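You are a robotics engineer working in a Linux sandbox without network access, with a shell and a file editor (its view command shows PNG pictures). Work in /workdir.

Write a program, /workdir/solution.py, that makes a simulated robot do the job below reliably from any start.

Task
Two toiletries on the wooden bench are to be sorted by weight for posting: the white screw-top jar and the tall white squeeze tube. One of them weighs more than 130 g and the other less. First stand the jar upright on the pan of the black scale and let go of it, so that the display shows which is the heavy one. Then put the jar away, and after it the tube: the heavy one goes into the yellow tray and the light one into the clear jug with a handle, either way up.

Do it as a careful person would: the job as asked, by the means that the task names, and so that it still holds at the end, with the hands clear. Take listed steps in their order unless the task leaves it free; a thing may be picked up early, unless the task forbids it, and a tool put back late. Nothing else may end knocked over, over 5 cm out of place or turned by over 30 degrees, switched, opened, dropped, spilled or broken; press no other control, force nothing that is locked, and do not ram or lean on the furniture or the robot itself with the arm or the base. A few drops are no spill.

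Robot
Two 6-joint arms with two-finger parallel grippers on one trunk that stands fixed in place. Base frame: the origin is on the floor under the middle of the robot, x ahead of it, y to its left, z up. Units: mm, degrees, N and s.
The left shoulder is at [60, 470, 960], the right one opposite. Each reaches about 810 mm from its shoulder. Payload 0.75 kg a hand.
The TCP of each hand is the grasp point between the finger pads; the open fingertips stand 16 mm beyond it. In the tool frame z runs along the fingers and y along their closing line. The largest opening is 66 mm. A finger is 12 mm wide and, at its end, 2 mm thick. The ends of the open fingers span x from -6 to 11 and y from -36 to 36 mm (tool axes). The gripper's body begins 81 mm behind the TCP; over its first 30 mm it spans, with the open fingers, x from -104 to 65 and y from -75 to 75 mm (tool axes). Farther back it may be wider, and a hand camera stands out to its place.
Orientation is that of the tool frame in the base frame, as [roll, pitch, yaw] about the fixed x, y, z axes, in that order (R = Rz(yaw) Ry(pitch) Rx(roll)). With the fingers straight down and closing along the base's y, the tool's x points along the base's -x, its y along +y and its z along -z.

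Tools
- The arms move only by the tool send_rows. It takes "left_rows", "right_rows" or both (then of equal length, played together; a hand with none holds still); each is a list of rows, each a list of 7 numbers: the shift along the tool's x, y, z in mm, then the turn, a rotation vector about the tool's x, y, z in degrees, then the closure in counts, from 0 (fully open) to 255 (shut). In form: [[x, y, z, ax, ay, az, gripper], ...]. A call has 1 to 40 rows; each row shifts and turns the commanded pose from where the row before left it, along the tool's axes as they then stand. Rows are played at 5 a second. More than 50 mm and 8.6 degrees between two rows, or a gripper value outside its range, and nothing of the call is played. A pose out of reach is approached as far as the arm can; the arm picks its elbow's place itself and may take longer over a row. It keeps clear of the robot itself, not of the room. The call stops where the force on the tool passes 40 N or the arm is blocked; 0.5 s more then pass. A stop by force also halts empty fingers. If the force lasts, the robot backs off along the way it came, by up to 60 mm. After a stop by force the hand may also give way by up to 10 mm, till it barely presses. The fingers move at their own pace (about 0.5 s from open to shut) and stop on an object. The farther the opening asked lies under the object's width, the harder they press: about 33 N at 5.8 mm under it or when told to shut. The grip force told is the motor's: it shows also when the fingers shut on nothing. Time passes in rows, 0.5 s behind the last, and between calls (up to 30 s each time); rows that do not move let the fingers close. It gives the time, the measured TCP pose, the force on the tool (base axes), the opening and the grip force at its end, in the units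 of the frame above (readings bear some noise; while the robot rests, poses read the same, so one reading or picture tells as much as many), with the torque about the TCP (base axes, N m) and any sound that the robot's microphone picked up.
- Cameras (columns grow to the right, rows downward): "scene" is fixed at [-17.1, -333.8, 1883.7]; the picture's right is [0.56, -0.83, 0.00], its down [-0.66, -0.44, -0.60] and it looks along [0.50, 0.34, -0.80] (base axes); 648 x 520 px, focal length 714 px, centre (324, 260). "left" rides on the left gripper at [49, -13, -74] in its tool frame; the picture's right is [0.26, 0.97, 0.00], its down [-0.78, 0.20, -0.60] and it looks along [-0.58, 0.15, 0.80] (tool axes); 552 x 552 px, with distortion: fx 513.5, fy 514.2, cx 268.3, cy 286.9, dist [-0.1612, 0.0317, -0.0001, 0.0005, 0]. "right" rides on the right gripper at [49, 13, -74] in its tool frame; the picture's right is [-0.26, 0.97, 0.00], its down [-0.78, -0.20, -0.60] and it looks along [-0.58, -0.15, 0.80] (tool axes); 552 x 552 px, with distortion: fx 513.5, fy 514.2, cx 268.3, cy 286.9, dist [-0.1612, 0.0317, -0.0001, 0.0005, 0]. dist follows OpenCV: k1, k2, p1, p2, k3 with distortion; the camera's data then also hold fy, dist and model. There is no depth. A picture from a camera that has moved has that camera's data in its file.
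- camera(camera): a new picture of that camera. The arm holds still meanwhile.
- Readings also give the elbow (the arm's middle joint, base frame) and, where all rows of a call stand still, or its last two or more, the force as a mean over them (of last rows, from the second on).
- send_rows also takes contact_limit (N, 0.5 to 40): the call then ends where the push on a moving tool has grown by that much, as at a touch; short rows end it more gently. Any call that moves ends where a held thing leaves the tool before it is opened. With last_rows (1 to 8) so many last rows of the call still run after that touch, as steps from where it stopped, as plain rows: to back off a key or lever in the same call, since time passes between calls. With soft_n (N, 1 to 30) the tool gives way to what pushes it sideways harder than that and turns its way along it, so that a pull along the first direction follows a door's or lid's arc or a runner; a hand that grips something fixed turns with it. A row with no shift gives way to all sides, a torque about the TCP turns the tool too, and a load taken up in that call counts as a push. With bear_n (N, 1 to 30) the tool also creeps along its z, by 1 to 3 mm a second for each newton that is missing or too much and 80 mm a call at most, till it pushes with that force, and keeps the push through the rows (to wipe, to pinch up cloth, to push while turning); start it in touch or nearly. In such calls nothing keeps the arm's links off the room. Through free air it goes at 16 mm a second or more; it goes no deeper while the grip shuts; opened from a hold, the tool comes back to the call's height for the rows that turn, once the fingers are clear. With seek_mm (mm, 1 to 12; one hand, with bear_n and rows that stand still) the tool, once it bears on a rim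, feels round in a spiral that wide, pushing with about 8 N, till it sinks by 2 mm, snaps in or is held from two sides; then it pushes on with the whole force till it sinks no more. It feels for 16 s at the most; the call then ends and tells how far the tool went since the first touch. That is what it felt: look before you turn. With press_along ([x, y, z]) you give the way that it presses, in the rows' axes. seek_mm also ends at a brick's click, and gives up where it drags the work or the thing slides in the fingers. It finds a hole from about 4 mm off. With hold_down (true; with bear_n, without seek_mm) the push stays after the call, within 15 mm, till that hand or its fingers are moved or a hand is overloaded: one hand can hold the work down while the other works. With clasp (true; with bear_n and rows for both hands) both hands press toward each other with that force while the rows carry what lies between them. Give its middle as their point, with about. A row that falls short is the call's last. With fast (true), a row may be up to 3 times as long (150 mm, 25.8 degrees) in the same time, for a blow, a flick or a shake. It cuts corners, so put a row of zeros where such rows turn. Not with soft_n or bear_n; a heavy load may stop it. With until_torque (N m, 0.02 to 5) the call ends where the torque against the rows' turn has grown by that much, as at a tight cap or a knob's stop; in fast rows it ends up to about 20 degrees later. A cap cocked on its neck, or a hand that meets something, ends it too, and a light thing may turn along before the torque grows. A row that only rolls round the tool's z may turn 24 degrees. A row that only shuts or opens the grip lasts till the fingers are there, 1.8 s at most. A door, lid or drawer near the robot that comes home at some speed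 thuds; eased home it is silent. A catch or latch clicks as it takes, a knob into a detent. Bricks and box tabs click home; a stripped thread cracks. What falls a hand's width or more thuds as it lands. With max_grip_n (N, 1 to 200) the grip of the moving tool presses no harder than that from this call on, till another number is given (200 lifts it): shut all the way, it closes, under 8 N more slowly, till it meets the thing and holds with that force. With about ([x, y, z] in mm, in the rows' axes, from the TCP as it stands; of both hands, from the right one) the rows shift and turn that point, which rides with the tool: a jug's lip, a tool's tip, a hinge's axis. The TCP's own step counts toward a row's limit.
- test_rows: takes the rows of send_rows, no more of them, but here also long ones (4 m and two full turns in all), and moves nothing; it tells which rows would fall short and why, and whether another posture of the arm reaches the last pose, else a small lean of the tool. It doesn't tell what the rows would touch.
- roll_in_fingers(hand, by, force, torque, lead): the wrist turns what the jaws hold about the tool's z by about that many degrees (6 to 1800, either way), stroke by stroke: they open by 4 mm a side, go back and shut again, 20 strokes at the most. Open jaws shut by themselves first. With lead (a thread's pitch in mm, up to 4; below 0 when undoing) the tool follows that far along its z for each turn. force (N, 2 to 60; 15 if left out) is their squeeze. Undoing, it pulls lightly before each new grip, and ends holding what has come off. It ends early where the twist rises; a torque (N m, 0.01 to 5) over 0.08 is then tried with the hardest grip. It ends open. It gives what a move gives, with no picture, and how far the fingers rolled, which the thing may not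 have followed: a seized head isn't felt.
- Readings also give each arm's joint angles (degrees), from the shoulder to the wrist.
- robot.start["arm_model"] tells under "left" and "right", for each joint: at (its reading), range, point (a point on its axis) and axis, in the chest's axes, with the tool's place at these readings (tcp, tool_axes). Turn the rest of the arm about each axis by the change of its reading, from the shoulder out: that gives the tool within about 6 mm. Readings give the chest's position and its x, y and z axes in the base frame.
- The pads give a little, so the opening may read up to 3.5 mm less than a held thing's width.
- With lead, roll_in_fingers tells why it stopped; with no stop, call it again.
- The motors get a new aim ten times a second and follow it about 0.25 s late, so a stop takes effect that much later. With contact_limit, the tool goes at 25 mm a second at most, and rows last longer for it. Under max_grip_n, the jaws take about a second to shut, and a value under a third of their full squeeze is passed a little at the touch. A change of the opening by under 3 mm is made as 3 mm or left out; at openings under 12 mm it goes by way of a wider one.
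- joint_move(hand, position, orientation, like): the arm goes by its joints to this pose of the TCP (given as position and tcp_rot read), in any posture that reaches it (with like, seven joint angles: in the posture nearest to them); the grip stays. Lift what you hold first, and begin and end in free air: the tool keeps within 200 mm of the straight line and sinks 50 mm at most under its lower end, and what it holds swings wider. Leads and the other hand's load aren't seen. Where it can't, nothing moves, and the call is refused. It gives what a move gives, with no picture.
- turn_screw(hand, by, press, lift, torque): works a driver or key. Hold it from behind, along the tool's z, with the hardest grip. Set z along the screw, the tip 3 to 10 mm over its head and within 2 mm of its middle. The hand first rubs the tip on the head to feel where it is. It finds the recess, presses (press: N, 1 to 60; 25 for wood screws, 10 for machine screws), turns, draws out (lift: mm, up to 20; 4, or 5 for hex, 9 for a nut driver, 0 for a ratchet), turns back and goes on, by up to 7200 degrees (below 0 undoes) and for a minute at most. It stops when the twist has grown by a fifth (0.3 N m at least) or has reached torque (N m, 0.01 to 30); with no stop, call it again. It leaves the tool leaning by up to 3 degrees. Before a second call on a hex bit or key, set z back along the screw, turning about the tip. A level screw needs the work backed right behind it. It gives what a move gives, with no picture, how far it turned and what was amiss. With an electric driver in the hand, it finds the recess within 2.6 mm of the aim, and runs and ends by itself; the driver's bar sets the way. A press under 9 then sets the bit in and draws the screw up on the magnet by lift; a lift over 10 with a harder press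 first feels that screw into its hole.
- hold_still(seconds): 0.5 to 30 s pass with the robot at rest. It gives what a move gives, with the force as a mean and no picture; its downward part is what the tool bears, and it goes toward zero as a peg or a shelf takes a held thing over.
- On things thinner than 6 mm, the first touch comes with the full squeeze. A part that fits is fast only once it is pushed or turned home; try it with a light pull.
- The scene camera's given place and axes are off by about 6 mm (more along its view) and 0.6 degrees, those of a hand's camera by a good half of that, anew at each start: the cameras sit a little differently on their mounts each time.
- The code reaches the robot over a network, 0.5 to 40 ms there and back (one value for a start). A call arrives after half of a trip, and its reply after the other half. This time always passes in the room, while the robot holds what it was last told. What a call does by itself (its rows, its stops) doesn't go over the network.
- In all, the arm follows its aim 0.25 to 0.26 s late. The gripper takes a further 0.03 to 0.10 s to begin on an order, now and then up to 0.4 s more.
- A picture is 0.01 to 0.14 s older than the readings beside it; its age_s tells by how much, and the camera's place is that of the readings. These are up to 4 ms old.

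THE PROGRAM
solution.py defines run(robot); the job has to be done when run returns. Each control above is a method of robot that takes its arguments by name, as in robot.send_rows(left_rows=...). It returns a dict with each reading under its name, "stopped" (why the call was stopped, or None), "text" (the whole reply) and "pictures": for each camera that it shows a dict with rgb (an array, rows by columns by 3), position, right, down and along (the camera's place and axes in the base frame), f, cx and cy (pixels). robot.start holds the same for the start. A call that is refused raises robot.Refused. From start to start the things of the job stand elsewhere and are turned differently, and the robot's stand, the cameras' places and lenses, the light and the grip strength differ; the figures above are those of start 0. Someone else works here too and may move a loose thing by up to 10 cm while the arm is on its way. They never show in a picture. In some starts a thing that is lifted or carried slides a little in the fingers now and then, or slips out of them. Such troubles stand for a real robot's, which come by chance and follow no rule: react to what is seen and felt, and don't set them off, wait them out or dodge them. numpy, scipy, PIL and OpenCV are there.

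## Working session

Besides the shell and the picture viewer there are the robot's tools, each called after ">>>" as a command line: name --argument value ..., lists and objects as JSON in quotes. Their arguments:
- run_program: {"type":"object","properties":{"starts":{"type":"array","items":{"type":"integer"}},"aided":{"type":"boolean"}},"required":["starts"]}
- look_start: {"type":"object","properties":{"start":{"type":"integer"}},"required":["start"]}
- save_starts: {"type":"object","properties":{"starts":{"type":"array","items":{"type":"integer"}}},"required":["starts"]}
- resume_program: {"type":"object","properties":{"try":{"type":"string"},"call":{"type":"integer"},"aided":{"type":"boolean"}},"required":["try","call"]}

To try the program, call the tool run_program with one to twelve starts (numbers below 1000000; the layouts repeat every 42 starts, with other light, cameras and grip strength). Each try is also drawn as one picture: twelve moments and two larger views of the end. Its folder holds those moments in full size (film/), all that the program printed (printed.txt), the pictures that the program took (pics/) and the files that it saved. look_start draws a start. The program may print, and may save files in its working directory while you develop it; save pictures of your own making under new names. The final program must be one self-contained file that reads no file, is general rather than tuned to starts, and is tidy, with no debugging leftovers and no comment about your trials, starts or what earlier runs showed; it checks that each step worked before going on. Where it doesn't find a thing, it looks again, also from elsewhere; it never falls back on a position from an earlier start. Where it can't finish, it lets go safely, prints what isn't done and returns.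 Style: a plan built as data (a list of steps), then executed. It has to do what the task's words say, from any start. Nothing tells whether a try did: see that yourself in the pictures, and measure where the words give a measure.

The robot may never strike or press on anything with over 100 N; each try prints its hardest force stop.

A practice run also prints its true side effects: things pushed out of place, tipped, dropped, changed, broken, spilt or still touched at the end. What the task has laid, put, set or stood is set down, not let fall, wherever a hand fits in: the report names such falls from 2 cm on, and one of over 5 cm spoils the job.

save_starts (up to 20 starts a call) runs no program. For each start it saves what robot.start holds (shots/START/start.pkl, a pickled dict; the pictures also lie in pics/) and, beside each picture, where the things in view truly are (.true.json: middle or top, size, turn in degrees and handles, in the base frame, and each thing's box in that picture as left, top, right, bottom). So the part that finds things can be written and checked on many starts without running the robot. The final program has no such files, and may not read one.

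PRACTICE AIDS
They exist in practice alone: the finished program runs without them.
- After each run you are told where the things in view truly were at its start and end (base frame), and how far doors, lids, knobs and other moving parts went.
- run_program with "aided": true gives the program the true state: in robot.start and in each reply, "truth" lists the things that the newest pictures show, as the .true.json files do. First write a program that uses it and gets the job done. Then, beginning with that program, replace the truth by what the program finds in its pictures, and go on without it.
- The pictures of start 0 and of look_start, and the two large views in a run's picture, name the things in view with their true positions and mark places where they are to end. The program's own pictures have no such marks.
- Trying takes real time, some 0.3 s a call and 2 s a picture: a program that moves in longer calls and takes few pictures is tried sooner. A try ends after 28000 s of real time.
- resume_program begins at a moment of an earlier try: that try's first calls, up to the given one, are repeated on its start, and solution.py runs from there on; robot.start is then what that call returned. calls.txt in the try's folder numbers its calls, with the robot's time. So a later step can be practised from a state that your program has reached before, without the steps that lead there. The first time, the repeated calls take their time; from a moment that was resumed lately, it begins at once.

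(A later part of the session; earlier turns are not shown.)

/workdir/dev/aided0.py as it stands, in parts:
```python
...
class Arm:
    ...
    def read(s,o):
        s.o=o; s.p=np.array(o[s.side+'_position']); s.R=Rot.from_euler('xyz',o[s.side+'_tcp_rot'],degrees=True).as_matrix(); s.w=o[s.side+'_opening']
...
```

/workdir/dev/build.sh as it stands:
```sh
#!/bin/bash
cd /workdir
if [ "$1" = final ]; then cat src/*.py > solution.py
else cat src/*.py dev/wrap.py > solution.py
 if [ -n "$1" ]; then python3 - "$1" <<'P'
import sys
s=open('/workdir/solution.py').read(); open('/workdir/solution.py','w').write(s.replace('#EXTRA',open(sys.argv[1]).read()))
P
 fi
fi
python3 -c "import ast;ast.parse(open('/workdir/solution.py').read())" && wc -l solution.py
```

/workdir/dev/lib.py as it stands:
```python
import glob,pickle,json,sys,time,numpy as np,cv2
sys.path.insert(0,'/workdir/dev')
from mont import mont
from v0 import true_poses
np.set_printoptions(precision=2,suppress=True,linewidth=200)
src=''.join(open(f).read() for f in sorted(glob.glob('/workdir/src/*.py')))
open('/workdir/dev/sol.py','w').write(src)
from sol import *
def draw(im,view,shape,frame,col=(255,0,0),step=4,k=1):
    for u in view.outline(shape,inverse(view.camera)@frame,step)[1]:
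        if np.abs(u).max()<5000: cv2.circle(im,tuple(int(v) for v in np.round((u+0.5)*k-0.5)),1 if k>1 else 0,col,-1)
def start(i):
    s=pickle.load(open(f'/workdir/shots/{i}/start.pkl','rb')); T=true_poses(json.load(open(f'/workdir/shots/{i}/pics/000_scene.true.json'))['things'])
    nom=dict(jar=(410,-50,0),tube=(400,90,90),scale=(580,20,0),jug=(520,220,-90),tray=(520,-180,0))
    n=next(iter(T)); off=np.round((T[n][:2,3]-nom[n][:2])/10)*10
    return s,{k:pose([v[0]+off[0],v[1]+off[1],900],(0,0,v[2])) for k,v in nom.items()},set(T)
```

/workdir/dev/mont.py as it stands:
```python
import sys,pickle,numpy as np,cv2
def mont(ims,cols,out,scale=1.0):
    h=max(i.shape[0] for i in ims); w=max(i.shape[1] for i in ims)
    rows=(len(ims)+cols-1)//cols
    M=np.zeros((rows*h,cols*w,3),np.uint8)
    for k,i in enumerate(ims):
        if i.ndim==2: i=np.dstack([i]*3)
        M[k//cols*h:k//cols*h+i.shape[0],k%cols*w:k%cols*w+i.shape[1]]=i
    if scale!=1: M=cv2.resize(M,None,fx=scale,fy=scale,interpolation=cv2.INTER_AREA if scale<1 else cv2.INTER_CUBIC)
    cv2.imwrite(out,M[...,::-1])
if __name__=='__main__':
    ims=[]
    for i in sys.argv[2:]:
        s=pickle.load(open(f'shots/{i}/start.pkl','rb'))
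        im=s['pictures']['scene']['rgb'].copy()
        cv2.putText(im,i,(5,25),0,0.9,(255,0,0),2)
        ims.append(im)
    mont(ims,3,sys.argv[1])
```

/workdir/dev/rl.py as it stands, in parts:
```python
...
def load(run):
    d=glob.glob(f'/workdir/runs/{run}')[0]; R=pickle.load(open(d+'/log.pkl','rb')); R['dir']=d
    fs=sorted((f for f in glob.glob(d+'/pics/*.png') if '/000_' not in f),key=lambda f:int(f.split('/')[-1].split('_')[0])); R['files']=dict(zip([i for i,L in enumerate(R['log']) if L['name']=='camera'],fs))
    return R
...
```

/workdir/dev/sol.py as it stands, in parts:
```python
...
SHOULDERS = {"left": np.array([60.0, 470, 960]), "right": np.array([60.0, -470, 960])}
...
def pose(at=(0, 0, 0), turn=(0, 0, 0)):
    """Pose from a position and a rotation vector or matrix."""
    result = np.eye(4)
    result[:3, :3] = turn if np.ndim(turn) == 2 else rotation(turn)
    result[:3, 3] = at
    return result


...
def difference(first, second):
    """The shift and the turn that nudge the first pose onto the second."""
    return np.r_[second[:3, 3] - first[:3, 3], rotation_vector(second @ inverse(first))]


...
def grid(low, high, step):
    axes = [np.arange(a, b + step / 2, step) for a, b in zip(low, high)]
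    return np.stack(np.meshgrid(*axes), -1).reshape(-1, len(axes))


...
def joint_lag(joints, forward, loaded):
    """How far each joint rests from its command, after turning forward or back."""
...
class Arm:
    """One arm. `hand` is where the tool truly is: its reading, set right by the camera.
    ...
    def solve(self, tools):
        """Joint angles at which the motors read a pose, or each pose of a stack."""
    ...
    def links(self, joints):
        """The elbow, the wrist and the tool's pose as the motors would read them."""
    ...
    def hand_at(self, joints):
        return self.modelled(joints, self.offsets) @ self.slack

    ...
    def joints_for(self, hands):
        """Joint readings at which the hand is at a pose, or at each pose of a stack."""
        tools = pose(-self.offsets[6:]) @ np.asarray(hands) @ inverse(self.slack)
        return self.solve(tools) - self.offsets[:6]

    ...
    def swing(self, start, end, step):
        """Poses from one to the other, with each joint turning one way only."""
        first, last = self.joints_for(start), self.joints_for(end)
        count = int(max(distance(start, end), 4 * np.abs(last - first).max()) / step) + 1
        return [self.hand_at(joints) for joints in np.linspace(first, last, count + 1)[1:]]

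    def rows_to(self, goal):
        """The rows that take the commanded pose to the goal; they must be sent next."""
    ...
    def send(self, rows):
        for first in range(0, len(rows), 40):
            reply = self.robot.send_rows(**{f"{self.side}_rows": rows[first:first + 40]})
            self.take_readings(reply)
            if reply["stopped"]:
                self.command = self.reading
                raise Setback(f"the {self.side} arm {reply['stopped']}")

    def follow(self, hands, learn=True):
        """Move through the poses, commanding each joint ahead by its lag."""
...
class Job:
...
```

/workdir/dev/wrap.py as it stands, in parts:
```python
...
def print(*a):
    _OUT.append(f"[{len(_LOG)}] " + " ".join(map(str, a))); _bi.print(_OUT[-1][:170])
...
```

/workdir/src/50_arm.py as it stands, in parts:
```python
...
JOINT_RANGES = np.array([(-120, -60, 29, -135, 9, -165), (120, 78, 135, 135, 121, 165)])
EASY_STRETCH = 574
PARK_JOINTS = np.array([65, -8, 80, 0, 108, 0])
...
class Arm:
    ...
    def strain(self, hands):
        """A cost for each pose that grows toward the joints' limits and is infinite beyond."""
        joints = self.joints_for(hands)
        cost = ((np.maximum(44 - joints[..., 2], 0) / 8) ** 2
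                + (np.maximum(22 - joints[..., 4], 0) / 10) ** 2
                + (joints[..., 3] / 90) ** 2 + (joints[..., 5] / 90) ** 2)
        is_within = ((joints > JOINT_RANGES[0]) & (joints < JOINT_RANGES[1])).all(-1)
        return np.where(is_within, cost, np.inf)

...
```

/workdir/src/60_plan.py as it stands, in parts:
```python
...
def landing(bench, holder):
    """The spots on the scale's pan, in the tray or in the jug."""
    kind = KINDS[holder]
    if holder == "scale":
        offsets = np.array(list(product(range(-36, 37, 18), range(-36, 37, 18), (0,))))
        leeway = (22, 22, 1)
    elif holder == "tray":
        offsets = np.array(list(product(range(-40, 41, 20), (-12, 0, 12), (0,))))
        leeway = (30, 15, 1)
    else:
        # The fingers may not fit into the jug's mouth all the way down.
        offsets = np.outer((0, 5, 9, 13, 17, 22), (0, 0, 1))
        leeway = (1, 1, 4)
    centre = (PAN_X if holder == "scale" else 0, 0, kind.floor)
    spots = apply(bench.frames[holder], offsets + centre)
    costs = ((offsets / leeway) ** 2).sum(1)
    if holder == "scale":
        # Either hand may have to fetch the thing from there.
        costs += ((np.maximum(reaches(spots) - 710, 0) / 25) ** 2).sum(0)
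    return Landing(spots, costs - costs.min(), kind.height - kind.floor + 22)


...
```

```bash
cd /workdir/dev; python3 rl.py 010_start8 4 62 66 72 65; python3 rl.py 010_start8 b 72 110
```

```text
72 scene  
73 r put/pick/travel/follow 26 t125 [ 443  -97 1080] F25 w65.9 
74 scene  
75 right [ 443.  -94. 1081.] 
76 r put/pick/travel/follow 10 t128 [ 558  -47 1056] F5 w65.9 
77 scene  
78 right [ 559.  -47. 1056.] 
79 r put/pick/go_straight/follow 4 t130 [ 587  -22 1028] F21 w65.9 
80 r put/pick/go_straight/follow 1 t131 [ 590  -21 1033] F7 w65.9 
81 r put/pick/go_straight/follow 1 t132 [ 589  -23 1037] F26 w65.9 
82 r put/pick/go_straight/follow 1 t132 [ 588  -25 1028] F7 w65.9 
83 right [ 589.  -24. 1029.] 
84 r put/pick/go_straight/follow 6 t134 [ 622   10 1006] F30 w65.9 
85 r put/pick/go_straight/follow 1 t135 [ 621   11 1013] F33 w65.9 
86 r put/pick/go_straight/follow 1 t136 [ 617   11 1012] F35 w65.9 
87 r put/pick/go_straight/follow 1 t137 [ 615   11 1011] F32 w65.9 
88 right [ 615.   12. 1011.] 
89 r put/pick/go_straight/follow 1 t138 [ 617    8 1014] F12 w65.9 
90 r put/pick/go_straight/follow 1 t138 [ 621    5 1015] F20 w65.9 
91 r put/pick/go_straight/follow 1 t139 [ 623    6 1013] F27 w65.9 
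92 r put/pick/go_straight/follow 1 t140 [616   7 995] F6 w65.9 
93 right [616.   8. 996.] 
94 r put/pick/go_straight/follow 3 t141 [ 620    9 1022] F7 w65.9 
95 r put/pick/go_straight/follow 2 t142 [ 621   10 1010] F21 w65.9 
96 right [ 621.   10. 1010.] 
97 r pick/grip_and_lift/grip/set_opening 2 t144 [ 620    9 1009] F6 w40.0 
98 r pick/grip_and_lift/go_straight/follow 4 t145 [ 619    9 1038] F11 w40.0 
99 scene  
100 right [ 621.    8. 1039.] tr 0 0.19 0.26 [ 0. -0.  2.] 
101 r go_straight/follow 5 t147 [ 610    0 1078] F11 w40.0 
102 scene  
103 right [ 610.   -0. 1081.] tr 0 0.21 0.27 [0. 0. 1.] 
104 r put/set_down/travel/follow 26 t154 [ 590 -180 1057] F5 w40.0 
105 r put/set_down/go_straight/follow 1 t154 [ 591 -179 1050] F17 w40.0 
106 scene  
107 right [ 592. -176. 1052.] tr 0 0.16 0.29 [0. 1. 1.] 
108 r put/set_down/go_straight/follow 5 t156 [ 593 -176 1015] F5 w40.0 
109 scene  
110 right [ 593. -175. 1015.] tr 0 0.26 0.26 [-0.  0. -0.] 
```

```bash
cd /workdir/dev; cat lib.py sol.py | head -60; cat > fr.py <<'P'
from rl import *
np.set_printoptions(precision=2,suppress=True,linewidth=200)
rows=[]
for r in sorted(glob.glob('/workdir/runs/01*')+glob.glob('/workdir/runs/009*')):
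    R=load(r.split('/')[-1]); arms={}
    for s in ('left','right'):
        a=Arm.__new__(Arm); a.shoulder=SHOULDERS[s]; arms[s]=a
    for i,L in enumerate(R['log']):
        if L['name']!='send_rows': continue
        o=L['reply']; s=[k for k in L['args'] if k.endswith('_rows')][0][:-5]; a=arms[s]
        if o['stopped']: continue
        cmd=L['state']['arms'][s]['command']
        turn=Rotation.from_euler("xyz",o[f"{s}_tcp_rot"],degrees=True); rd=pose(o[f"{s}_position"],turn.as_matrix())
        q=a.solve(rd); qc=a.solve(cmd)
        if len(L['args'][s+'_rows'])==40: continue
        J=np.column_stack([difference(rd,a.links(q+d)[2])/0.01 for d in 0.01*np.eye(6)]); J[:3]*=1e-3/np.radians(1)
        tau=-J.T@np.r_[o[s+'_force'],o[s+'_wrist_torque']]
        rows.append((r[-11:],i+1,s,q,qc-q,tau,L['state']['arms'][s]['forward'],np.array(o[s+'_force']),L['where']))
pickle.dump(rows,open('/tmp/fr.pkl','wb'))
import matplotlib; matplotlib.use('Agg'); import matplotlib.pyplot as plt
f,ax=plt.subplots(2,3,figsize=(15,9))
for j in range(3):
    ax[0,j].scatter([r[4][j] for r in rows],[r[5][j] for r in rows],c=[r[6][j] for r in rows],s=6); ax[0,j].grid()
    ax[1,j].scatter([r[3][1] for r in rows],[r[5][j] for r in rows],c=[r[6][j] for r in rows],s=6); ax[1,j].grid()
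f.savefig('m1.png',dpi=70)
P
python3 fr.py
```

```text
import glob,pickle,json,sys,time,numpy as np,cv2
sys.path.insert(0,'/workdir/dev')
from mont import mont
from v0 import true_poses
np.set_printoptions(precision=2,suppress=True,linewidth=200)
src=''.join(open(f).read() for f in sorted(glob.glob('/workdir/src/*.py')))
open('/workdir/dev/sol.py','w').write(src)
from sol import *
def draw(im,view,shape,frame,col=(255,0,0),step=4,k=1):
    for u in view.outline(shape,inverse(view.camera)@frame,step)[1]:
        if np.abs(u).max()<5000: cv2.circle(im,tuple(int(v) for v in np.round((u+0.5)*k-0.5)),1 if k>1 else 0,col,-1)
def start(i):
    s=pickle.load(open(f'/workdir/shots/{i}/start.pkl','rb')); T=true_poses(json.load(open(f'/workdir/shots/{i}/pics/000_scene.true.json'))['things'])
    nom=dict(jar=(410,-50,0),tube=(400,90,90),scale=(580,20,0),jug=(520,220,-90),tray=(520,-180,0))
    n=next(iter(T)); off=np.round((T[n][:2,3]-nom[n][:2])/10)*10
    return s,{k:pose([v[0]+off[0],v[1]+off[1],900],(0,0,v[2])) for k,v in nom.items()},set(T)
"""Weigh the jar on the scale, then sort the jar and the tube into the tray and the jug.

Things are found by fitting their outlines to edges in the pictures. The scene camera
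sets the frame in which they are kept; each hand camera tells how far its hand truly
is from its readings. Poses are 4 x 4 matrices, lengths mm and angles degrees.
"""
from dataclasses import dataclass, field
from functools import cached_property, lru_cache
from itertools import islice, product
from typing import Callable

import cv2
import numpy as np
from scipy.ndimage import distance_transform_edt
from scipy.spatial.transform import Rotation

LIMIT_G = 130
BENCH_Z = 900.0
BENCH_AREA = ((280, -620), (840, 620))
SHOULDERS = {"left": np.array([60.0, 470, 960]), "right": np.array([60.0, -470, 960])}


class Setback(Exception):
    """Something did not go as planned; the step may be tried again."""


# ---------------------------------------------------------------- geometry

def rotation(vector):
    return cv2.Rodrigues(np.radians(np.asarray(vector, float)))[0]


def rotation_vector(matrix):
    return Rotation.from_matrix(matrix[:3, :3]).as_rotvec(degrees=True)


def pose(at=(0, 0, 0), turn=(0, 0, 0)):
    """Pose from a position and a rotation vector or matrix."""
    result = np.eye(4)
    result[:3, :3] = turn if np.ndim(turn) == 2 else rotation(turn)
    result[:3, 3] = at
    return result

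Traceback (most recent call last):
  File "/workdir/dev/fr.py", line 20, in <module>
    import matplotlib; matplotlib.use('Agg'); import matplotlib.pyplot as plt
    ^^^^^^^^^^^^^^^^^
ModuleNotFoundError: No module named 'matplotlib'
```

```bash
cd /workdir/dev; cat > fr2.py <<'P'
import pickle,numpy as np
np.set_printoptions(precision=2,suppress=True,linewidth=200)
rows=pickle.load(open('/tmp/fr.pkl','rb')); print(len(rows))
for j in range(3):
    e=np.array([r[4][j] for r in rows]); t=np.array([r[5][j] for r in rows]); f=np.array([r[6][j] for r in rows]); q=np.array([r[3] for r in rows])
    A=np.c_[e,np.ones(len(e))]; c=np.linalg.lstsq(A,t,rcond=None)[0]; print('joint',j,'K',c,'res',np.std(t-A@c))
    far=q[:,1]>35
    for d in (0,1):
        m=far&(f==d); print('  fwd',d,m.sum(),'err',np.percentile(e[m],[5,25,50,75,95]),'tau',np.percentile(t[m],[5,25,50,75,95]))
far=[r for r in rows if r[3][2]<48]
for a in (0,1):
  for b in (0,1):
    m=[r for r in far if r[6][1]==a and r[6][2]==b]
    print('sh fwd',a,'el fwd',b,len(m),'F*sin(el/2)/sin20',np.percentile([np.linalg.norm(r[7])*np.sin(np.radians(r[3][2]/2))/np.sin(np.radians(20)) for r in m],[5,25,50,75,95]))
for r in rows:
    if r[0].endswith('10_start8') and 76<r[1]<100: print(r[1],r[3][:3],r[4][:3],r[5][:3],r[6][:3].astype(int),np.linalg.norm(r[7]).round())
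P
python3 fr2.py
```

```text
1239
joint 0 K [0.04 0.01] res 0.9140343982296105
  fwd 0 305 err [-0.28 -0.19 -0.1   0.    0.1 ] tau [-1.63 -0.67 -0.14  0.4   1.34]
  fwd 1 146 err [-0.13 -0.03  0.04  0.1   0.25] tau [-1.26 -0.38  0.12  0.69  3.3 ]
joint 1 K [1.33 1.35] res 2.2312216063533485
  fwd 0 95 err [-3.65 -3.22 -2.87 -2.59 -2.08] tau [-7.16 -4.45 -1.76 -0.52  0.46]
  fwd 1 356 err [-0.73 -0.47 -0.24  0.07  0.45] tau [-2.71 -0.83  1.62  3.03  5.25]
joint 2 K [3.99 0.22] res 2.9251133996061265
  fwd 0 184 err [-1.1  -0.68 -0.35 -0.05  0.34] tau [-6.81 -5.65 -4.6  -3.15  1.44]
  fwd 1 267 err [-0.17  0.18  0.47  0.79  1.22] tau [-2.32  1.98  2.81  4.05  5.95]
sh fwd 0 el fwd 0 24 F*sin(el/2)/sin20 [ 6.51  9.02  9.59 10.76 24.96]
sh fwd 0 el fwd 1 64 F*sin(el/2)/sin20 [10.07 23.84 28.22 32.14 34.96]
sh fwd 1 el fwd 0 117 F*sin(el/2)/sin20 [ 4.25 15.34 24.79 27.26 29.56]
sh fwd 1 el fwd 1 128 F*sin(el/2)/sin20 [ 3.52  6.64  8.68 13.88 22.26]
79 [37.85 47.08 53.17] [ 0.02  0.17 -0.89] [-1.45  0.8  -3.42] [0 1 0] 21.0
80 [37.88 47.29 52.53] [-0.01 -0.29 -0.  ] [-0.63  1.28 -0.44] [0 1 0] 7.0
81 [37.84 46.37 53.43] [ 0.03 -2.68  0.39] [ 2.61 -3.25  2.46] [0 0 1] 26.0
82 [37.87 46.41 54.7 ] [-0.    0.59 -0.87] [0.87 3.22 2.8 ] [0 1 1] 7.0
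84 [38.49 60.03 34.09] [ 0.06 -0.72  0.86] [-1.31 -0.74 -4.46] [1 1 0] 30.0
85 [38.71 59.58 33.98] [-0.23 -3.75  2.27] [ 3.03 -2.2   3.17] [1 0 1] 33.0
86 [38.73 58.67 35.98] [-0.25 -3.58  1.89] [ 1.43 -1.4   3.87] [1 0 1] 35.0
87 [38.67 58.47 36.49] [-0.16 -3.3   1.28] [ 1.51 -2.78  2.77] [0 0 1] 32.0
89 [38.54 58.12 36.59] [-0.25 -2.93 -0.31] [ 0.15 -5.06 -1.88] [0 0 0] 12.0
90 [38.14 58.09 36.45] [ 0.05  0.09 -1.07] [-2.09  0.01 -2.72] [0 1 0] 20.0
91 [38.22 59.   34.86] [ 0.21 -0.21 -0.25] [-1.6  -0.52 -3.89] [0 1 0] 27.0
92 [38.3  58.9  37.37] [ 0.14 -0.32  0.13] [0.06 2.14 2.05] [0 1 1] 6.0
94 [38.41 58.28 35.29] [-0.04 -3.27  0.49] [-0.96 -5.14 -3.08] [0 0 0] 7.0
95 [38.39 59.28 35.1 ] [-0.02 -0.85  1.31] [-1.48  0.84 -2.26] [0 1 1] 21.0
97 [38.36 59.31 35.01] [ 0.   -0.89  1.4 ] [-0.47  2.22  0.48] [0 1 1] 6.0
98 [38.41 59.06 29.71] [-0.02 -3.72  0.28] [-0.42 -7.94 -4.99] [0 0 0] 11.0
```

```bash
cd /workdir/dev; cat > x1.py <<'P'
def _run(robot):
    job = Job(robot); arm = job.arms[1]
    def hand(sh, el): return arm.hand_at(np.array([36, sh, el, 0, 123 - sh - el, 0.]))
    def go(hands, ramp):
        rows = []
        start = turning_points = arm.joints
        last = arm.joints - arm.solve(arm.command)
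        for joints in arm.joints_for(hands):
            advance = np.where(arm.forward, 1, -1) * (joints - turning_points)
            arm.forward = arm.forward ^ (advance < -0.3)
            before = turning_points
            turning_points = np.where((advance > 0) | (advance < -0.3), joints, turning_points)
            lag = joint_lag(joints, arm.forward, False)
            if ramp:
                n = int(np.abs(lag - last).max() / ramp)
                q0 = arm.solve(arm.command)
                for k in range(1, n + 1):
                    rows += arm.rows_to(arm.links(q0 - (lag - last) * k / (n + 1))[2])
            last = lag
            rows += arm.rows_to(arm.links(joints - lag)[2])
        arm.send(rows)
    def safe(f):
        try: f(); return 0
        except Setback as e: return 1
    safe(lambda: arm.follow(arm.swing(arm.hand, hand(5, 80), 32)))
    safe(lambda: arm.follow(arm.swing(arm.hand, hand(38, 60), 32)))
    for el in (40, 36, 32, 28):
        res = {}
        for rep in range(3):
            for name, ramp, step in (('A', 0, 18), ('B', 0.7, 18), ('C', 0.7, 8), ('D', 0.7, 4), ('E', 0, 6)):
                far, near = hand(68 - el / 2, el), hand(68 - el / 2 - 9, el + 18)
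                n = 0
                while safe(lambda: go(arm.swing(arm.hand, far, step), ramp)) and n < 2: n += 1
                e0 = arm.joints[2]
                m = 0
                while safe(lambda: go(arm.swing(arm.hand, near, step), ramp)) and m < 2: m += 1
                res.setdefault(name, []).append(f"{n}{m}")
        print(el, ' '.join(k + ':' + ','.join(v) for k, v in res.items()))
P
./build.sh /workdir/dev/x1.py
```

```text
1747 solution.py
```

>>> run_program --starts '[16,8]' --aided true

```text
start 16: the program ran to its end; ended at 387 s after 143 calls; force stops 24, the hardest at 40 N; side effects: none; picture: runs/011_start16/film.png
truly, at the start (base frame, mm): vitamin jar middle [410.0, -50.0, 951.0], turned 90.0 degrees; dosing scale pan top [598.0, 20.0, 918.0], turned -90.0 degrees; pocket finds tray inside top [520.0, -180.0, 904.0], turned -180.0 degrees; hand cream tube middle [400.0, 90.0, 990.0], turned 90.0 degrees; measuring jug middle [520.0, 198.0, 963.0], turned 90.0 degrees; door key middle [340.0, 460.0, 901.0], turned 130.0 degrees; coin middle [340.0, 520.0, 901.0], turned 90.0 degrees; coat button middle [340.0, 590.0, 902.0], turned 90.0 degrees; sorting bench right drawer middle [499.0, 437.0, 781.0], slid to 0.0 (shut 0.0, open 336.0); ultraviolet steriliser start button middle [662.0, 390.0, 918.0], slid to -0.0 (shut 0.0, open 3.0); pocket finds tray middle [520.0, -180.0, 920.0], turned -180.0 degrees; toothbrush middle [564.0, 732.0, 906.0], turned -158.0 degrees
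truly, at the end (base frame, mm): vitamin jar middle [410.0, -50.0, 951.0], turned 90.0 degrees; dosing scale pan top [598.0, 20.0, 918.0], turned -90.0 degrees; pocket finds tray inside top [520.0, -180.0, 904.0], turned -180.0 degrees; hand cream tube middle [400.0, 90.0, 990.0], turned 90.0 degrees; measuring jug middle [520.0, 198.0, 963.0], turned 90.0 degrees; dosing scale middle [580.0, 20.0, 909.0], turned -90.0 degrees; vitamin jar lid middle [410.0, -50.0, 998.0], turned 90.0 degrees; pocket finds tray middle [520.0, -180.0, 920.0], turned -180.0 degrees; door key middle [340.0, 460.0, 901.0], turned 130.0 degrees; coin middle [340.0, 520.0, 901.0], turned 90.0 degrees; travel soap case lid middle [719.0, -280.0, 932.0], turned to -0.0 degrees (shut 0.0, open 120.0); coat button middle [340.0, 590.0, 902.0], turned 90.0 degrees; mending chest ribbon drawer middle [876.0, -100.0, 1201.0], slid to 0.0 (shut 0.0, open 125.0); hand vacuum middle [860.0, -241.0, 976.0], turned 90.0 degrees; mending chest elastic drawer middle [876.0, 76.0, 1201.0], slid to 0.0 (shut 0.0, open 125.0); mending chest spare soap drawer middle [876.0, -100.0, 1287.0], slid to 0.0 (shut 0.0, open 125.0)
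truly, parts that move: sorting bench right drawer slides from 0 (shut) to 336 (open) mm: 0 at the start, 0 to 0 on the way, 0 at the end; ultraviolet steriliser start button slides from 0 (shut) to 3 (open) mm: -0 at the start, -0 to -0 on the way, -0 at the end; dosing scale tare button slides from 0 (shut) to 2 (open) mm: -0 at the start, -0 to -0 on the way, -0 at the end; travel soap case lid turns from 0 (shut) to 120 (open) degrees: -0 at the start, -0 to -0 on the way, -0 at the end; mending chest ribbon drawer slides from 0 (shut) to 125 (open) mm: 0 at the start, 0 to 0 on the way, 0 at the end; mending chest elastic drawer slides from 0 (shut) to 125 (open) mm: 0 at the start, 0 to 0 on the way, 0 at the end; mending chest spare soap drawer slides from 0 (shut) to 125 (open) mm: 0 at the start, 0 to 0 on the way, 0 at the end
[32] 40 A:00,00,00 B:00,00,00 C:00,00,00 D:00,00,00 E:00,00,00
[62] 36 A:00,00,00 B:00,00,00 C:00,00,00 D:00,00,00 E:00,00,00
[94] 32 A:00,00,00 B:00,00,00 C:00,00,00 D:00,01,01 E:00,00,00
[143] 28 A:01,00,00 B:02,01,00 C:02,01,02 D:02,02,01 E:01,02,02

start 8: the program ran to its end; ended at 376 s after 122 calls; force stops 0; side effects: none; picture: runs/011_start8/film.png
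truly, at the start (base frame, mm): vitamin jar middle [460.0, -50.0, 951.0], turned 90.0 degrees; dosing scale pan top [648.0, 20.0, 918.0], turned -90.0 degrees; pocket finds tray inside top [570.0, -180.0, 904.0], turned -180.0 degrees; hand cream tube middle [450.0, 90.0, 990.0], turned 90.0 degrees; measuring jug middle [570.0, 198.0, 963.0], turned 90.0 degrees; door key middle [390.0, 460.0, 901.0], turned 130.0 degrees; coin middle [390.0, 520.0, 901.0], turned 90.0 degrees; coat button middle [390.0, 590.0, 902.0], turned 90.0 degrees
truly, at the end (base frame, mm): vitamin jar middle [460.0, -50.0, 951.0], turned 90.0 degrees; dosing scale pan top [648.0, 20.0, 918.0], turned -90.0 degrees; pocket finds tray inside top [570.0, -180.0, 904.0], turned -180.0 degrees; hand cream tube middle [450.0, 90.0, 990.0], turned 90.0 degrees; measuring jug middle [570.0, 198.0, 963.0], turned 90.0 degrees; vitamin jar lid middle [460.0, -50.0, 998.0], turned 90.0 degrees; dosing scale tare button middle [544.0, -35.0, 919.0], slid to -0.0 (shut 0.0, open 2.0); dosing scale middle [630.0, 20.0, 909.0], turned -90.0 degrees; pocket finds tray middle [570.0, -180.0, 920.0], turned -180.0 degrees; door key middle [390.0, 460.0, 901.0], turned 130.0 degrees; coin middle [390.0, 520.0, 901.0], turned 90.0 degrees; coat button middle [390.0, 590.0, 902.0], turned 90.0 degrees; travel soap case lid middle [769.0, -280.0, 932.0], turned to -0.0 degrees (shut 0.0, open 120.0); mending chest ribbon drawer middle [926.0, -100.0, 1201.0], slid to 0.0 (shut 0.0, open 125.0); hand vacuum middle [910.0, -241.0, 976.0], turned 90.0 degrees; mending chest elastic drawer middle [926.0, 76.0, 1201.0], slid to 0.0 (shut 0.0, open 125.0)
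truly, parts that move: dosing scale tare button slides from 0 (shut) to 2 (open) mm: -0 at the start, -0 to -0 on the way, -0 at the end; travel soap case lid turns from 0 (shut) to 120 (open) degrees: -0 at the start, -0 to -0 on the way, -0 at the end; sorting bench far right drawer slides from 0 (shut) to 336 (open) mm: 0 at the start, 0 to 0 on the way, 0 at the end; mending chest ribbon drawer slides from 0 (shut) to 125 (open) mm: 0 at the start, 0 to 0 on the way, 0 at the end; mending chest elastic drawer slides from 0 (shut) to 125 (open) mm: 0 at the start, 0 to 0 on the way, 0 at the end
[32] 40 A:00,00,00 B:00,00,00 C:00,00,00 D:00,00,00 E:00,00,00
[62] 36 A:00,00,00 B:00,00,00 C:00,00,00 D:00,00,00 E:00,00,00
[92] 32 A:00,00,00 B:00,00,00 C:00,00,00 D:00,00,00 E:00,00,00
[122] 28 A:00,00,00 B:00,00,00 C:00,00,00 D:00,00,00 E:00,00,00
```

```bash
cd /workdir/dev; python3 rl.py 010_start16 b 14 36; python3 rl.py 010_start3 b 36 56;  python3 - <<'P'
import pickle,numpy as np
np.set_printoptions(precision=2,suppress=True,linewidth=200)
rows=pickle.load(open('/tmp/fr.pkl','rb'))
for r in rows:
    if (r[0].endswith('0_start16') and 14<r[1]<26) or (r[0].endswith('010_start3') and 38<r[1]<54): print(r[0],r[1],r[3][:3],r[4],r[5][:3],r[6][:3].astype(int),np.linalg.norm(r[7]).round())
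P
```

```text
14 r pick/go_straight/follow 6 t23 [406 -53 961] F17 w65.9 
15 right [406. -52. 963.] 
16 r pick/grip_and_lift/grip/set_opening 2 t24 [406 -52 963] F15 w48.5 
17 r pick/grip_and_lift/go_straight/follow 4 t25 [407 -52 998] F12 w48.5 
18 scene  
19 right [408. -52. 997.] tr 0 0.21 0.27 [ 0.  1. -1.] 
20 r set_down/travel/follow 18 t30 [ 579   -4 1000] F30 w48.5 
21 r set_down/go_straight/follow 1 t31 [ 578   -2 1008] F4 w48.5 stopped in row 1 (right hand): the force on the tool passed its limit at 40 N (the readings are from after the stop); the commanded pose is now the measured one
22 r go_straight/follow 6 t33 [ 566  -12 1058] F20 w48.5 
23 scene  
24 right [ 567.  -12. 1058.] tr 0 0.24 0.24 [ 0.  0. -1.] 
25 r set_down/travel/follow 5 t35 [ 577   -1 1017] F16 w48.5 
26 r set_down/go_straight/follow 2 t36 [ 577   -3 1001] F18 w48.5 
27 scene  
28 right [ 578.   -1. 1002.] tr 0 0.31 0.32 [-0.  0.  0.] 
29 r set_down/sink_onto/follow 1 t37 [ 578   -2 1000] F39 w48.5 
30 r set_down/sink_onto/follow 1 t37 [577  -2 995] F40 w48.5 
31 r set_down/sink_onto/follow 1 t38 [577  -2 992] F39 w48.5 
32 r set_down/sink_onto/follow 1 t39 [577  -2 991] F32 w48.5 
33 r set_down/sink_onto/follow 1 t40 [578  -2 985] F8 w48.5 
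34 r set_down/sink_onto/follow 1 t40 [578  -2 982] F9 w48.5 
35 r set_down/sink_onto/follow 1 t41 [579  -1 980] F6 w48.5 
36 r set_down/sink_onto/follow 1 t42 [579  -1 980] F14 w48.5 
36 r pick/go_straight/follow 1 t54 [423 -38 992] F9 w65.7 
37 right [423. -38. 992.] 
38 r pick/go_straight/follow 6 t56 [463 -55 968] F4 w65.7 
39 right [463. -54. 969.] 
40 r pick/grip_and_lift/grip/set_opening 2 t58 [463 -54 969] F5 w48.0 
41 r pick/grip_and_lift/go_straight/follow 4 t59 [464 -55 999] F10 w48.0 
42 scene  
43 right [463. -54. 999.] tr 0 -0.00 0.18 [ 4.  1. -4.] 
44 r set_down/travel/follow 34 t67 [ 604    2 1007] F25 w48.0 
45 r set_down/go_straight/follow 1 t67 [ 605    3 1011] F33 w48.0 
46 scene  
47 right [ 605.    6. 1012.] tr 0 -0.02 0.33 [ 2. -0. -2.] 
48 r set_down/sink_onto/follow 1 t68 [ 604    4 1006] F35 w48.0 
49 r set_down/sink_onto/follow 1 t69 [ 606    4 1008] F22 w47.7 
50 r set_down/sink_onto/follow 1 t70 [ 606    4 1015] F34 w47.7 stopped in row 1 (right hand): the force on the tool passed its limit at 40 N (the readings are from after the stop); the commanded pose is now the measured one
51 r go_straight/follow 6 t71 [ 604    3 1030] F30 w47.7 stopped in row 3 (right hand): the force on the tool passed its limit at 40 N (the readings are from after the stop); the commanded pose is now the measured one
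52 r go_straight/follow 6 t73 [ 592   -8 1096] F30 w47.7 
53 scene  
54 right [ 593.   -7. 1095.] tr 0 -0.03 0.28 [ 3.  1. -2.] 
55 r set_down/travel/follow 12 t76 [ 446   14 1005] F24 w48.0 
56 r set_down/go_straight/follow 1 t77 [ 443   15 1003] F16 w48.0 
010_start16 16 [56.97 26.96 90.88] [-0.14  0.13 -0.67  0.8  -0.5  -0.37] [ 0.59 -0.23 -4.23] [0 1 0] 15.0
010_start16 17 [56.89 24.3  87.6 ] [-0.1  -2.48 -0.65 -0.16 -0.23  0.52] [ 0.1  -6.32 -4.97] [0 0 0] 12.0
010_start16 20 [43.27 55.49 34.68] [-0.03 -0.51 -0.1   0.5  -1.16 -0.12] [ 0.11 -2.73 -6.48] [0 1 0] 30.0
010_start16 22 [43.37 49.5  35.68] [-0.02 -2.42 -0.06 -0.02  0.17 -0.15] [-1.06 -3.28  1.24] [0 0 1] 20.0
010_start16 25 [43.29 54.03 35.25] [ 0.11  0.47  0.12  0.08 -0.6   0.01] [-0.02 -0.05 -2.66] [0 1 1] 16.0
/010_start3 40 [62.69 52.49 51.93] [-0.12  0.17 -0.62  0.39  0.03 -0.19] [-0.5   2.27  1.13] [0 1 1] 5.0
/010_start3 41 [62.67 51.25 48.54] [-0.11 -3.1  -0.16  0.14 -0.22  0.19] [-0.57 -5.45 -3.17] [0 0 0] 10.0
/010_start3 44 [39.53 59.02 29.71] [-0.08 -0.44 -0.24  0.42 -0.72 -0.02] [-1.54 -1.04 -4.25] [0 1 0] 25.0
/010_start3 45 [39.55 59.11 29.25] [-0.06 -0.73  0.25  0.38 -1.05 -0.12] [-0.94 -2.63 -6.16] [0 1 0] 33.0
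/010_start3 48 [39.46 60.78 25.98] [-0.17 -0.57 -0.27  0.14 -0.18  0.37] [-0.21 -2.78 -6.16] [0 1 0] 35.0
/010_start3 49 [39.44 61.05 25.44] [-0.16 -0.92  0.77  0.6  -1.38 -0.07] [-0.88 -0.24 -3.12] [0 1 1] 22.0
/010_start3 52 [39.28 53.28 25.5 ] [ 0.02 -2.71  0.56 -0.31  0.17  0.26] [ 0.72 -2.07  2.81] [0 0 1] 30.0
```

```bash
cd /workdir/dev; cat p1.py; python3 - <<'P'
import json
for t in json.load(open('/workdir/shots/0/pics/000_scene.true.json'))['things']:
    if 'scale' in t['name'] or 'tray' in t['name']: print(t)
P
```

```text
from lib import *
class Fake:
    start=pickle.load(open('/workdir/shots/0/start.pkl','rb'))
arms=[Arm(Fake,'left'),Arm(Fake,'right')]
nom=dict(scale=(580,20,0),tray=(520,-180,0),jug=(520,220,-90),jar=(410,-50,0),tube=(400,90,90))
def show(b,name,holder,relay=False):
    t=time.time(); goal=(stopover if relay else landing)(b,holder); g=choose_grasp(b,arms,name,goal)
    if not g:
        print('  ',name,holder,'NONE',round(time.time()-t,1))
        if relay: return None
        keep=b.frames[name]; fr=show(b,name,holder,True)
        if fr is not None: b.frames[name]=fr; fr=show(b,name,holder); b.frames[name]=keep
        return fr
    sp=Space(b,name); end=g.hold.end
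    h,c=choose_placing(sp,g.arm,inverse(g.on_thing)@end,g.hold.width,goal); fr=h@inverse(g.on_thing)
    print('  ',name,holder,g.arm.side,'tips',g.hold.tips,'tilt',round(np.degrees(np.arccos(-g.hand[2,2]))),'cost %.1f'%g.cost,'pick',g.arm.joints_for(g.hand)[2:].round(),'room %.0f'%sp.room(g.arm,g.hand,66)[0],'place',g.arm.joints_for(h)[2:].round(),'hover e %.0f'%g.arm.joints_for(raised(h,goal.run_in))[2],'room %.0f'%sp.room(g.arm,h,g.hold.width+6)[0],(fr[:3,3]-b.frames[holder][:3,3]).round(),round(time.time()-t,1))
    return fr
if __name__=='__main__':
  for off in [(0,0),(0,-100),(50,-50),(50,0),(50,50)]:
    print(off); b=Bench(); b.frames={k:pose([v[0]+off[0],v[1]+off[1],900],(0,0,v[2])) for k,v in nom.items()}; b.first_frames=dict(b.frames)
    fr=show(b,'jar','scale')
    if fr is None: continue
    b.frames['jar']=fr; show(b,'jar','tray'); show(b,'jar','jug'); del b.frames['jar']; show(b,'tube','jug'); show(b,'tube','tray')
{'name': 'dosing scale pan', 'top': [598.0, -80.0, 918.0], 'size': [146.0, 140.0], 'yaw': -90.0}
{'name': 'pocket finds tray inside', 'top': [520.0, -280.0, 904.0], 'size': [176.0, 116.0], 'yaw': -180.0}
{'name': 'pocket finds tray', 'centre': [520.0, -280.0, 920.0], 'size': [200.0, 140.0, 40.0], 'yaw': -180.0, 'tilt': 0, 'foot_top_z': [900.0, 940.0], 'box': [426, 324, 571, 479]}
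```

```bash
cd /workdir/dev; python3 p1.py
```

```text
(0, 0)
   jar scale right tips 52 tilt 50 cost 2.7 pick [ 93. -26.  13.  30.] room 23 place [40.  5. 35. -6.] hover e 37 room 25 [  0. -18.  18.] 0.6
   jar tray right tips 61 tilt 50 cost 2.0 pick [39.  5. 37. -6.] room 34 place [ 93. -30.  16.  35.] hover e 87 room 20 [0. 0. 4.] 0.3
   jar jug left tips 93 tilt 50 cost 23.5 pick [ 32.  17.  45. -22.] room 16 place [ 93.  25.  22. -32.] hover e 70 room 3 [ 0.  0. 14.] 0.6
   tube jug left tips 126 tilt 35 cost 1.2 pick [ 70. -30.  64.  61.] room 35 place [76. -1. 48.  3.] hover e 43 room 31 [0. 0. 5.] 0.2
   tube tray right tips 100 tilt 45 cost 0.8 pick [ 45.  25.  49. -37.] room 35 place [85. -4. 28.  6.] hover e 77 room 35 [0. 0. 4.] 0.1
(0, -100)
   jar scale right tips 52 tilt 40 cost 0.1 pick [102.   6.  23.  -8.] room 28 place [44. -3. 46.  5.] hover e 41 room 35 [ 0. 18. 18.] 0.1
   jar tray right tips 52 tilt 40 cost 0.0 pick [44. -3. 46.  5.] room 35 place [97.  5. 25. -7.] hover e 90 room 25 [0. 0. 4.] 0.1
   jar jug NONE 0.4
   jar jug right tips 52 tilt 55 cost 1.6 pick [ 63. -11.  18.  13.] room 33 place [ 43. -45.  39.  58.] hover e 40 room 20 [-120.   15.    0.] 0.3
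   jar jug left tips 93 tilt 45 cost 11.9 pick [101.  12.  23. -15.] room 35 place [ 75. -22.  34.  30.] hover e 49 room 3 [0. 0. 5.] 1.3
   tube jug left tips 126 tilt 45 cost 1.4 pick [ 64. -31.  47.  47.] room 25 place [72. -4. 36.  6.] hover e 40 room 26 [ 0. -0.  5.] 0.2
   tube tray right tips 100 tilt 25 cost 0.8 pick [ 49.  13.  69. -33.] room 35 place [76. -1. 57.  3.] hover e 66 room 35 [0. 0. 4.] 0.2
(50, -50)
   jar scale right tips 52 tilt 50 cost 2.6 pick [ 93. -48.  18.  58.] room 24 place [38.  2. 36. -3.] hover e 35 room 35 [-18.  -0.  18.] 0.5
   jar tray right tips 52 tilt 50 cost 1.9 pick [38.  2. 36. -3.] room 35 place [ 82. -42.  22.  52.] hover e 77 room 19 [20.  0.  4.] 0.2
   jar jug NONE 0.3
   jar jug right tips 52 tilt 50 cost 4.0 pick [38.  2. 36. -3.] room 35 place [ 84. -29.  17.  35.] hover e 82 room 31 [-120. -210.    0.] 0.2
   jar jug left tips 93 tilt 50 cost 20.7 pick [ 36.  46.  67. -70.] room 15 place [ 76. -11.  25.  14.] hover e 51 room 3 [ 0.  0. 14.] 1.4
   tube jug left tips 126 tilt 45 cost 2.3 pick [ 63. -36.  52.  56.] room 25 place [68.  1. 37. -1.] hover e 34 room 25 [0. 0. 5.] 0.2
   tube tray right tips 100 tilt 45 cost 1.0 pick [ 47.  31.  51. -47.] room 35 place [ 79.   9.  30. -12.] hover e 71 room 35 [0. 0. 4.] 0.1
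(50, 0)
   jar scale right tips 52 tilt 60 cost 4.1 pick [ 58. -64.  71. 101.] room 26 place [ 41. -17.  22.  19.] hover e 39 room 18 [-18. -18.  18.] 0.6
   jar tray right tips 86 tilt 60 cost 4.5 pick [ 37. -14.  28.  16.] room 35 place [ 86. -71.  19.  81.] hover e 80 room 24 [0. 0. 4.] 0.4
   jar jug NONE 0.3
   jar jug right tips 52 tilt 55 cost 4.6 pick [ 34. -11.  32.  14.] room 22 place [ 76. -55.  21.  66.] hover e 74 room 30 [-120. -210.    0.] 0.2
   jar jug left tips 86 tilt 40 cost 14.9 pick [ 38.  37.  75. -71.] room 16 place [ 73.  15.  39. -22.] hover e 45 room 3 [ 0.  0. 10.] 1.4
   tube jug left tips 126 tilt 45 cost 1.7 pick [ 72. -40.  53.  64.] room 25 place [75. -6. 35.  9.] hover e 44 room 25 [0. 0. 5.] 0.2
   tube tray right tips 100 tilt 55 cost 1.7 pick [ 44.  41.  42. -52.] room 35 place [83.  2. 15. -2.] hover e 76 room 35 [0. 0. 4.] 0.2
(50, 50)
   jar scale right tips 86 tilt 70 cost 7.9 pick [ 60. -77.  61. 102.] room 35 place [ 38. -14.  13.  14.] hover e 36 room 21 [-18. -36.  18.] 1.2
   jar tray right tips 86 tilt 65 cost 7.4 pick [32. -8. 22.  8.] room 30 place [ 60. -71.  53.  93.] hover e 53 room 26 [20.  0.  4.] 0.5
   jar jug left tips 93 tilt 60 cost 37.8 pick [ 36. -46.  43.  56.] room 16 place [ 93.  69.  22. -80.] hover e 72 room 3 [ 0.  0. 22.] 0.5
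   tube jug left tips 126 tilt 40 cost 1.6 pick [ 70. -38.  67.  73.] room 30 place [75.  2. 42. -3.] hover e 43 room 28 [0. 0. 5.] 0.2
   tube tray right tips 100 tilt 60 cost 3.9 pick [ 36.  29.  31. -34.] room 35 place [ 78. -57.  20.  65.] hover e 71 room 35 [0. 0. 4.] 0.3
```

```bash
cd /workdir; python3 - <<'P'
p='src/50_arm.py'; s=open(p).read()
s=s.replace("((np.maximum(44 - joints[..., 2], 0) / 8) ** 2","((np.maximum(50 - joints[..., 2], 0) / 6) ** 2")
s=s.replace("EASY_STRETCH = 574","EASY_STRETCH = 560")
open(p,'w').write(s)
p='src/60_plan.py'; s=open(p).read()
s=s.replace("product(range(-36, 37, 18), range(-36, 37, 18), (0,))","product(range(-36, 37, 12), range(-36, 37, 12), (0,))").replace("leeway = (22, 22, 1)","leeway = (26, 26, 1)")
open(p,'w').write(s)
P
cd dev; python3 p1.py
```

```text
(0, 0)
   jar scale right tips 52 tilt 50 cost 4.1 pick [ 93. -26.  13.  30.] room 23 place [49.  4. 31. -5.] hover e 46 room 24 [-18. -24.  18.] 1.0
   jar tray right tips 61 tilt 50 cost 1.7 pick [47.  4. 33. -5.] room 33 place [ 93. -30.  16.  35.] hover e 87 room 20 [0. 0. 4.] 0.2
   jar jug left tips 93 tilt 45 cost 29.8 pick [30. -2. 50.  3.] room 26 place [ 90.   8.  27. -10.] hover e 65 room 3 [ 0.  0. 10.] 0.7
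   tube jug left tips 126 tilt 40 cost 1.4 pick [ 75. -37.  60.  66.] room 30 place [81. -2. 40.  3.] hover e 51 room 29 [0. 0. 5.] 0.2
   tube tray right tips 100 tilt 50 cost 1.1 pick [ 52.  32.  41. -44.] room 35 place [89. -7. 20.  9.] hover e 82 room 35 [0. 0. 4.] 0.1
(0, -100)
   jar scale right tips 52 tilt 40 cost 0.5 pick [102.   6.  23.  -8.] room 28 place [52. -4. 43.  7.] hover e 49 room 35 [-18.  12.  18.] 0.2
   jar tray right tips 52 tilt 40 cost 0.0 pick [52. -4. 43.  7.] room 35 place [97.  5. 25. -7.] hover e 90 room 25 [0. 0. 4.] 0.1
   jar jug NONE 0.5
   jar jug right tips 52 tilt 45 cost 3.7 pick [59. -6. 33.  8.] room 35 place [ 98. -11.  17.  13.] hover e 96 room 24 [-120. -210.    0.] 0.4
   jar jug left tips 93 tilt 65 cost 29.6 pick [ 48.  67.  56. -87.] room 11 place [ 89. -86.  23.  97.] hover e 69 room 3 [ 0.  0. 18.] 1.5
   tube jug left tips 126 tilt 50 cost 2.2 pick [ 73. -29.  33.  39.] room 33 place [77. -6. 27.  8.] hover e 49 room 23 [ 0. -0.  5.] 0.2
   tube tray right tips 100 tilt 40 cost 0.8 pick [ 63.  34.  56. -58.] room 35 place [91. -4. 34.  6.] hover e 83 room 35 [0. 0. 4.] 0.1
(50, -50)
   jar scale right tips 52 tilt 60 cost 3.8 pick [ 73. -67.  66. 106.] room 26 place [ 48. -15.  19.  17.] hover e 46 room 22 [-18.  12.  18.] 0.5
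   jar tray right tips 86 tilt 60 cost 4.9 pick [ 44. -12.  24.  14.] room 35 place [ 90.  76.  25. -90.] hover e 84 room 24 [0. 0. 4.] 0.4
   jar jug NONE 0.4
   jar jug right tips 52 tilt 60 cost 6.0 pick [ 48. -15.  19.  17.] room 22 place [ 82. -77.  39. 100.] hover e 81 room 26 [-120. -210.    0.] 0.2
   jar jug left tips 93 tilt 45 cost 22.5 pick [ 41.  37.  60. -57.] room 7 place [ 71.   9.  33. -13.] hover e 43 room 3 [ 0.  0. 10.] 1.3
   tube jug left tips 126 tilt 50 cost 3.0 pick [ 73. -38.  38.  51.] room 33 place [73.  1. 29. -1.] hover e 44 room 22 [0. 0. 5.] 0.2
   tube tray right tips 100 tilt 45 cost 1.2 pick [ 47.  31.  51. -47.] room 35 place [ 79.   9.  30. -12.] hover e 71 room 35 [0. 0. 4.] 0.1
(50, 0)
   jar scale right tips 61 tilt 60 cost 6.9 pick [ 58. -63.  72. 100.] room 30 place [ 42. -16.  22.  18.] hover e 40 room 20 [-18. -24.  18.] 1.1
   jar tray right tips 86 tilt 65 cost 6.4 pick [ 45. -21.  17.  23.] room 33 place [ 75. -78.  42.  98.] hover e 70 room 26 [20.  0.  4.] 0.4
   jar jug NONE 0.4
   jar jug right tips 61 tilt 60 cost 6.5 pick [ 42. -16.  22.  18.] room 20 place [ 79. -75.  20.  85.] hover e 77 room 30 [-120. -210.    0.] 0.2
   jar jug left tips 93 tilt 45 cost 16.6 pick [ 56.  40.  57. -65.] room 10 place [ 75. -35.  40.  51.] hover e 48 room 3 [0. 0. 5.] 1.5
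   tube jug left tips 126 tilt 45 cost 2.2 pick [ 72. -40.  53.  64.] room 25 place [75. -6. 35.  9.] hover e 44 room 25 [0. 0. 5.] 0.2
   tube tray right tips 100 tilt 55 cost 2.3 pick [ 49.  30.  33. -38.] room 35 place [83.  2. 15. -2.] hover e 76 room 35 [0. 0. 4.] 0.2
(50, 50)
   jar scale right tips 86 tilt 70 cost 11.6 pick [ 60. -77.  61. 102.] room 35 place [ 38. -14.  13.  14.] hover e 36 room 21 [-18. -36.  18.] 2.2
   jar tray right tips 86 tilt 70 cost 13.5 pick [ 35.  48.  22. -51.] room 21 place [ 67. -83.  48. 102.] hover e 62 room 20 [20.  0.  4.] 0.5
   jar jug left tips 93 tilt 60 cost 42.3 pick [ 36. -46.  43.  56.] room 16 place [ 93.  69.  22. -80.] hover e 72 room 3 [ 0.  0. 22.] 0.5
   tube jug left tips 126 tilt 45 cost 1.9 pick [ 79. -43.  55.  71.] room 25 place [80.  2. 33. -3.] hover e 51 room 25 [0. 0. 5.] 0.2
   tube tray right tips 100 tilt 65 cost 5.8 pick [ 43.  41.  23. -46.] room 35 place [ 81.  82.  21. -91.] hover e 75 room 30 [0. 0. 4.] 0.3
```

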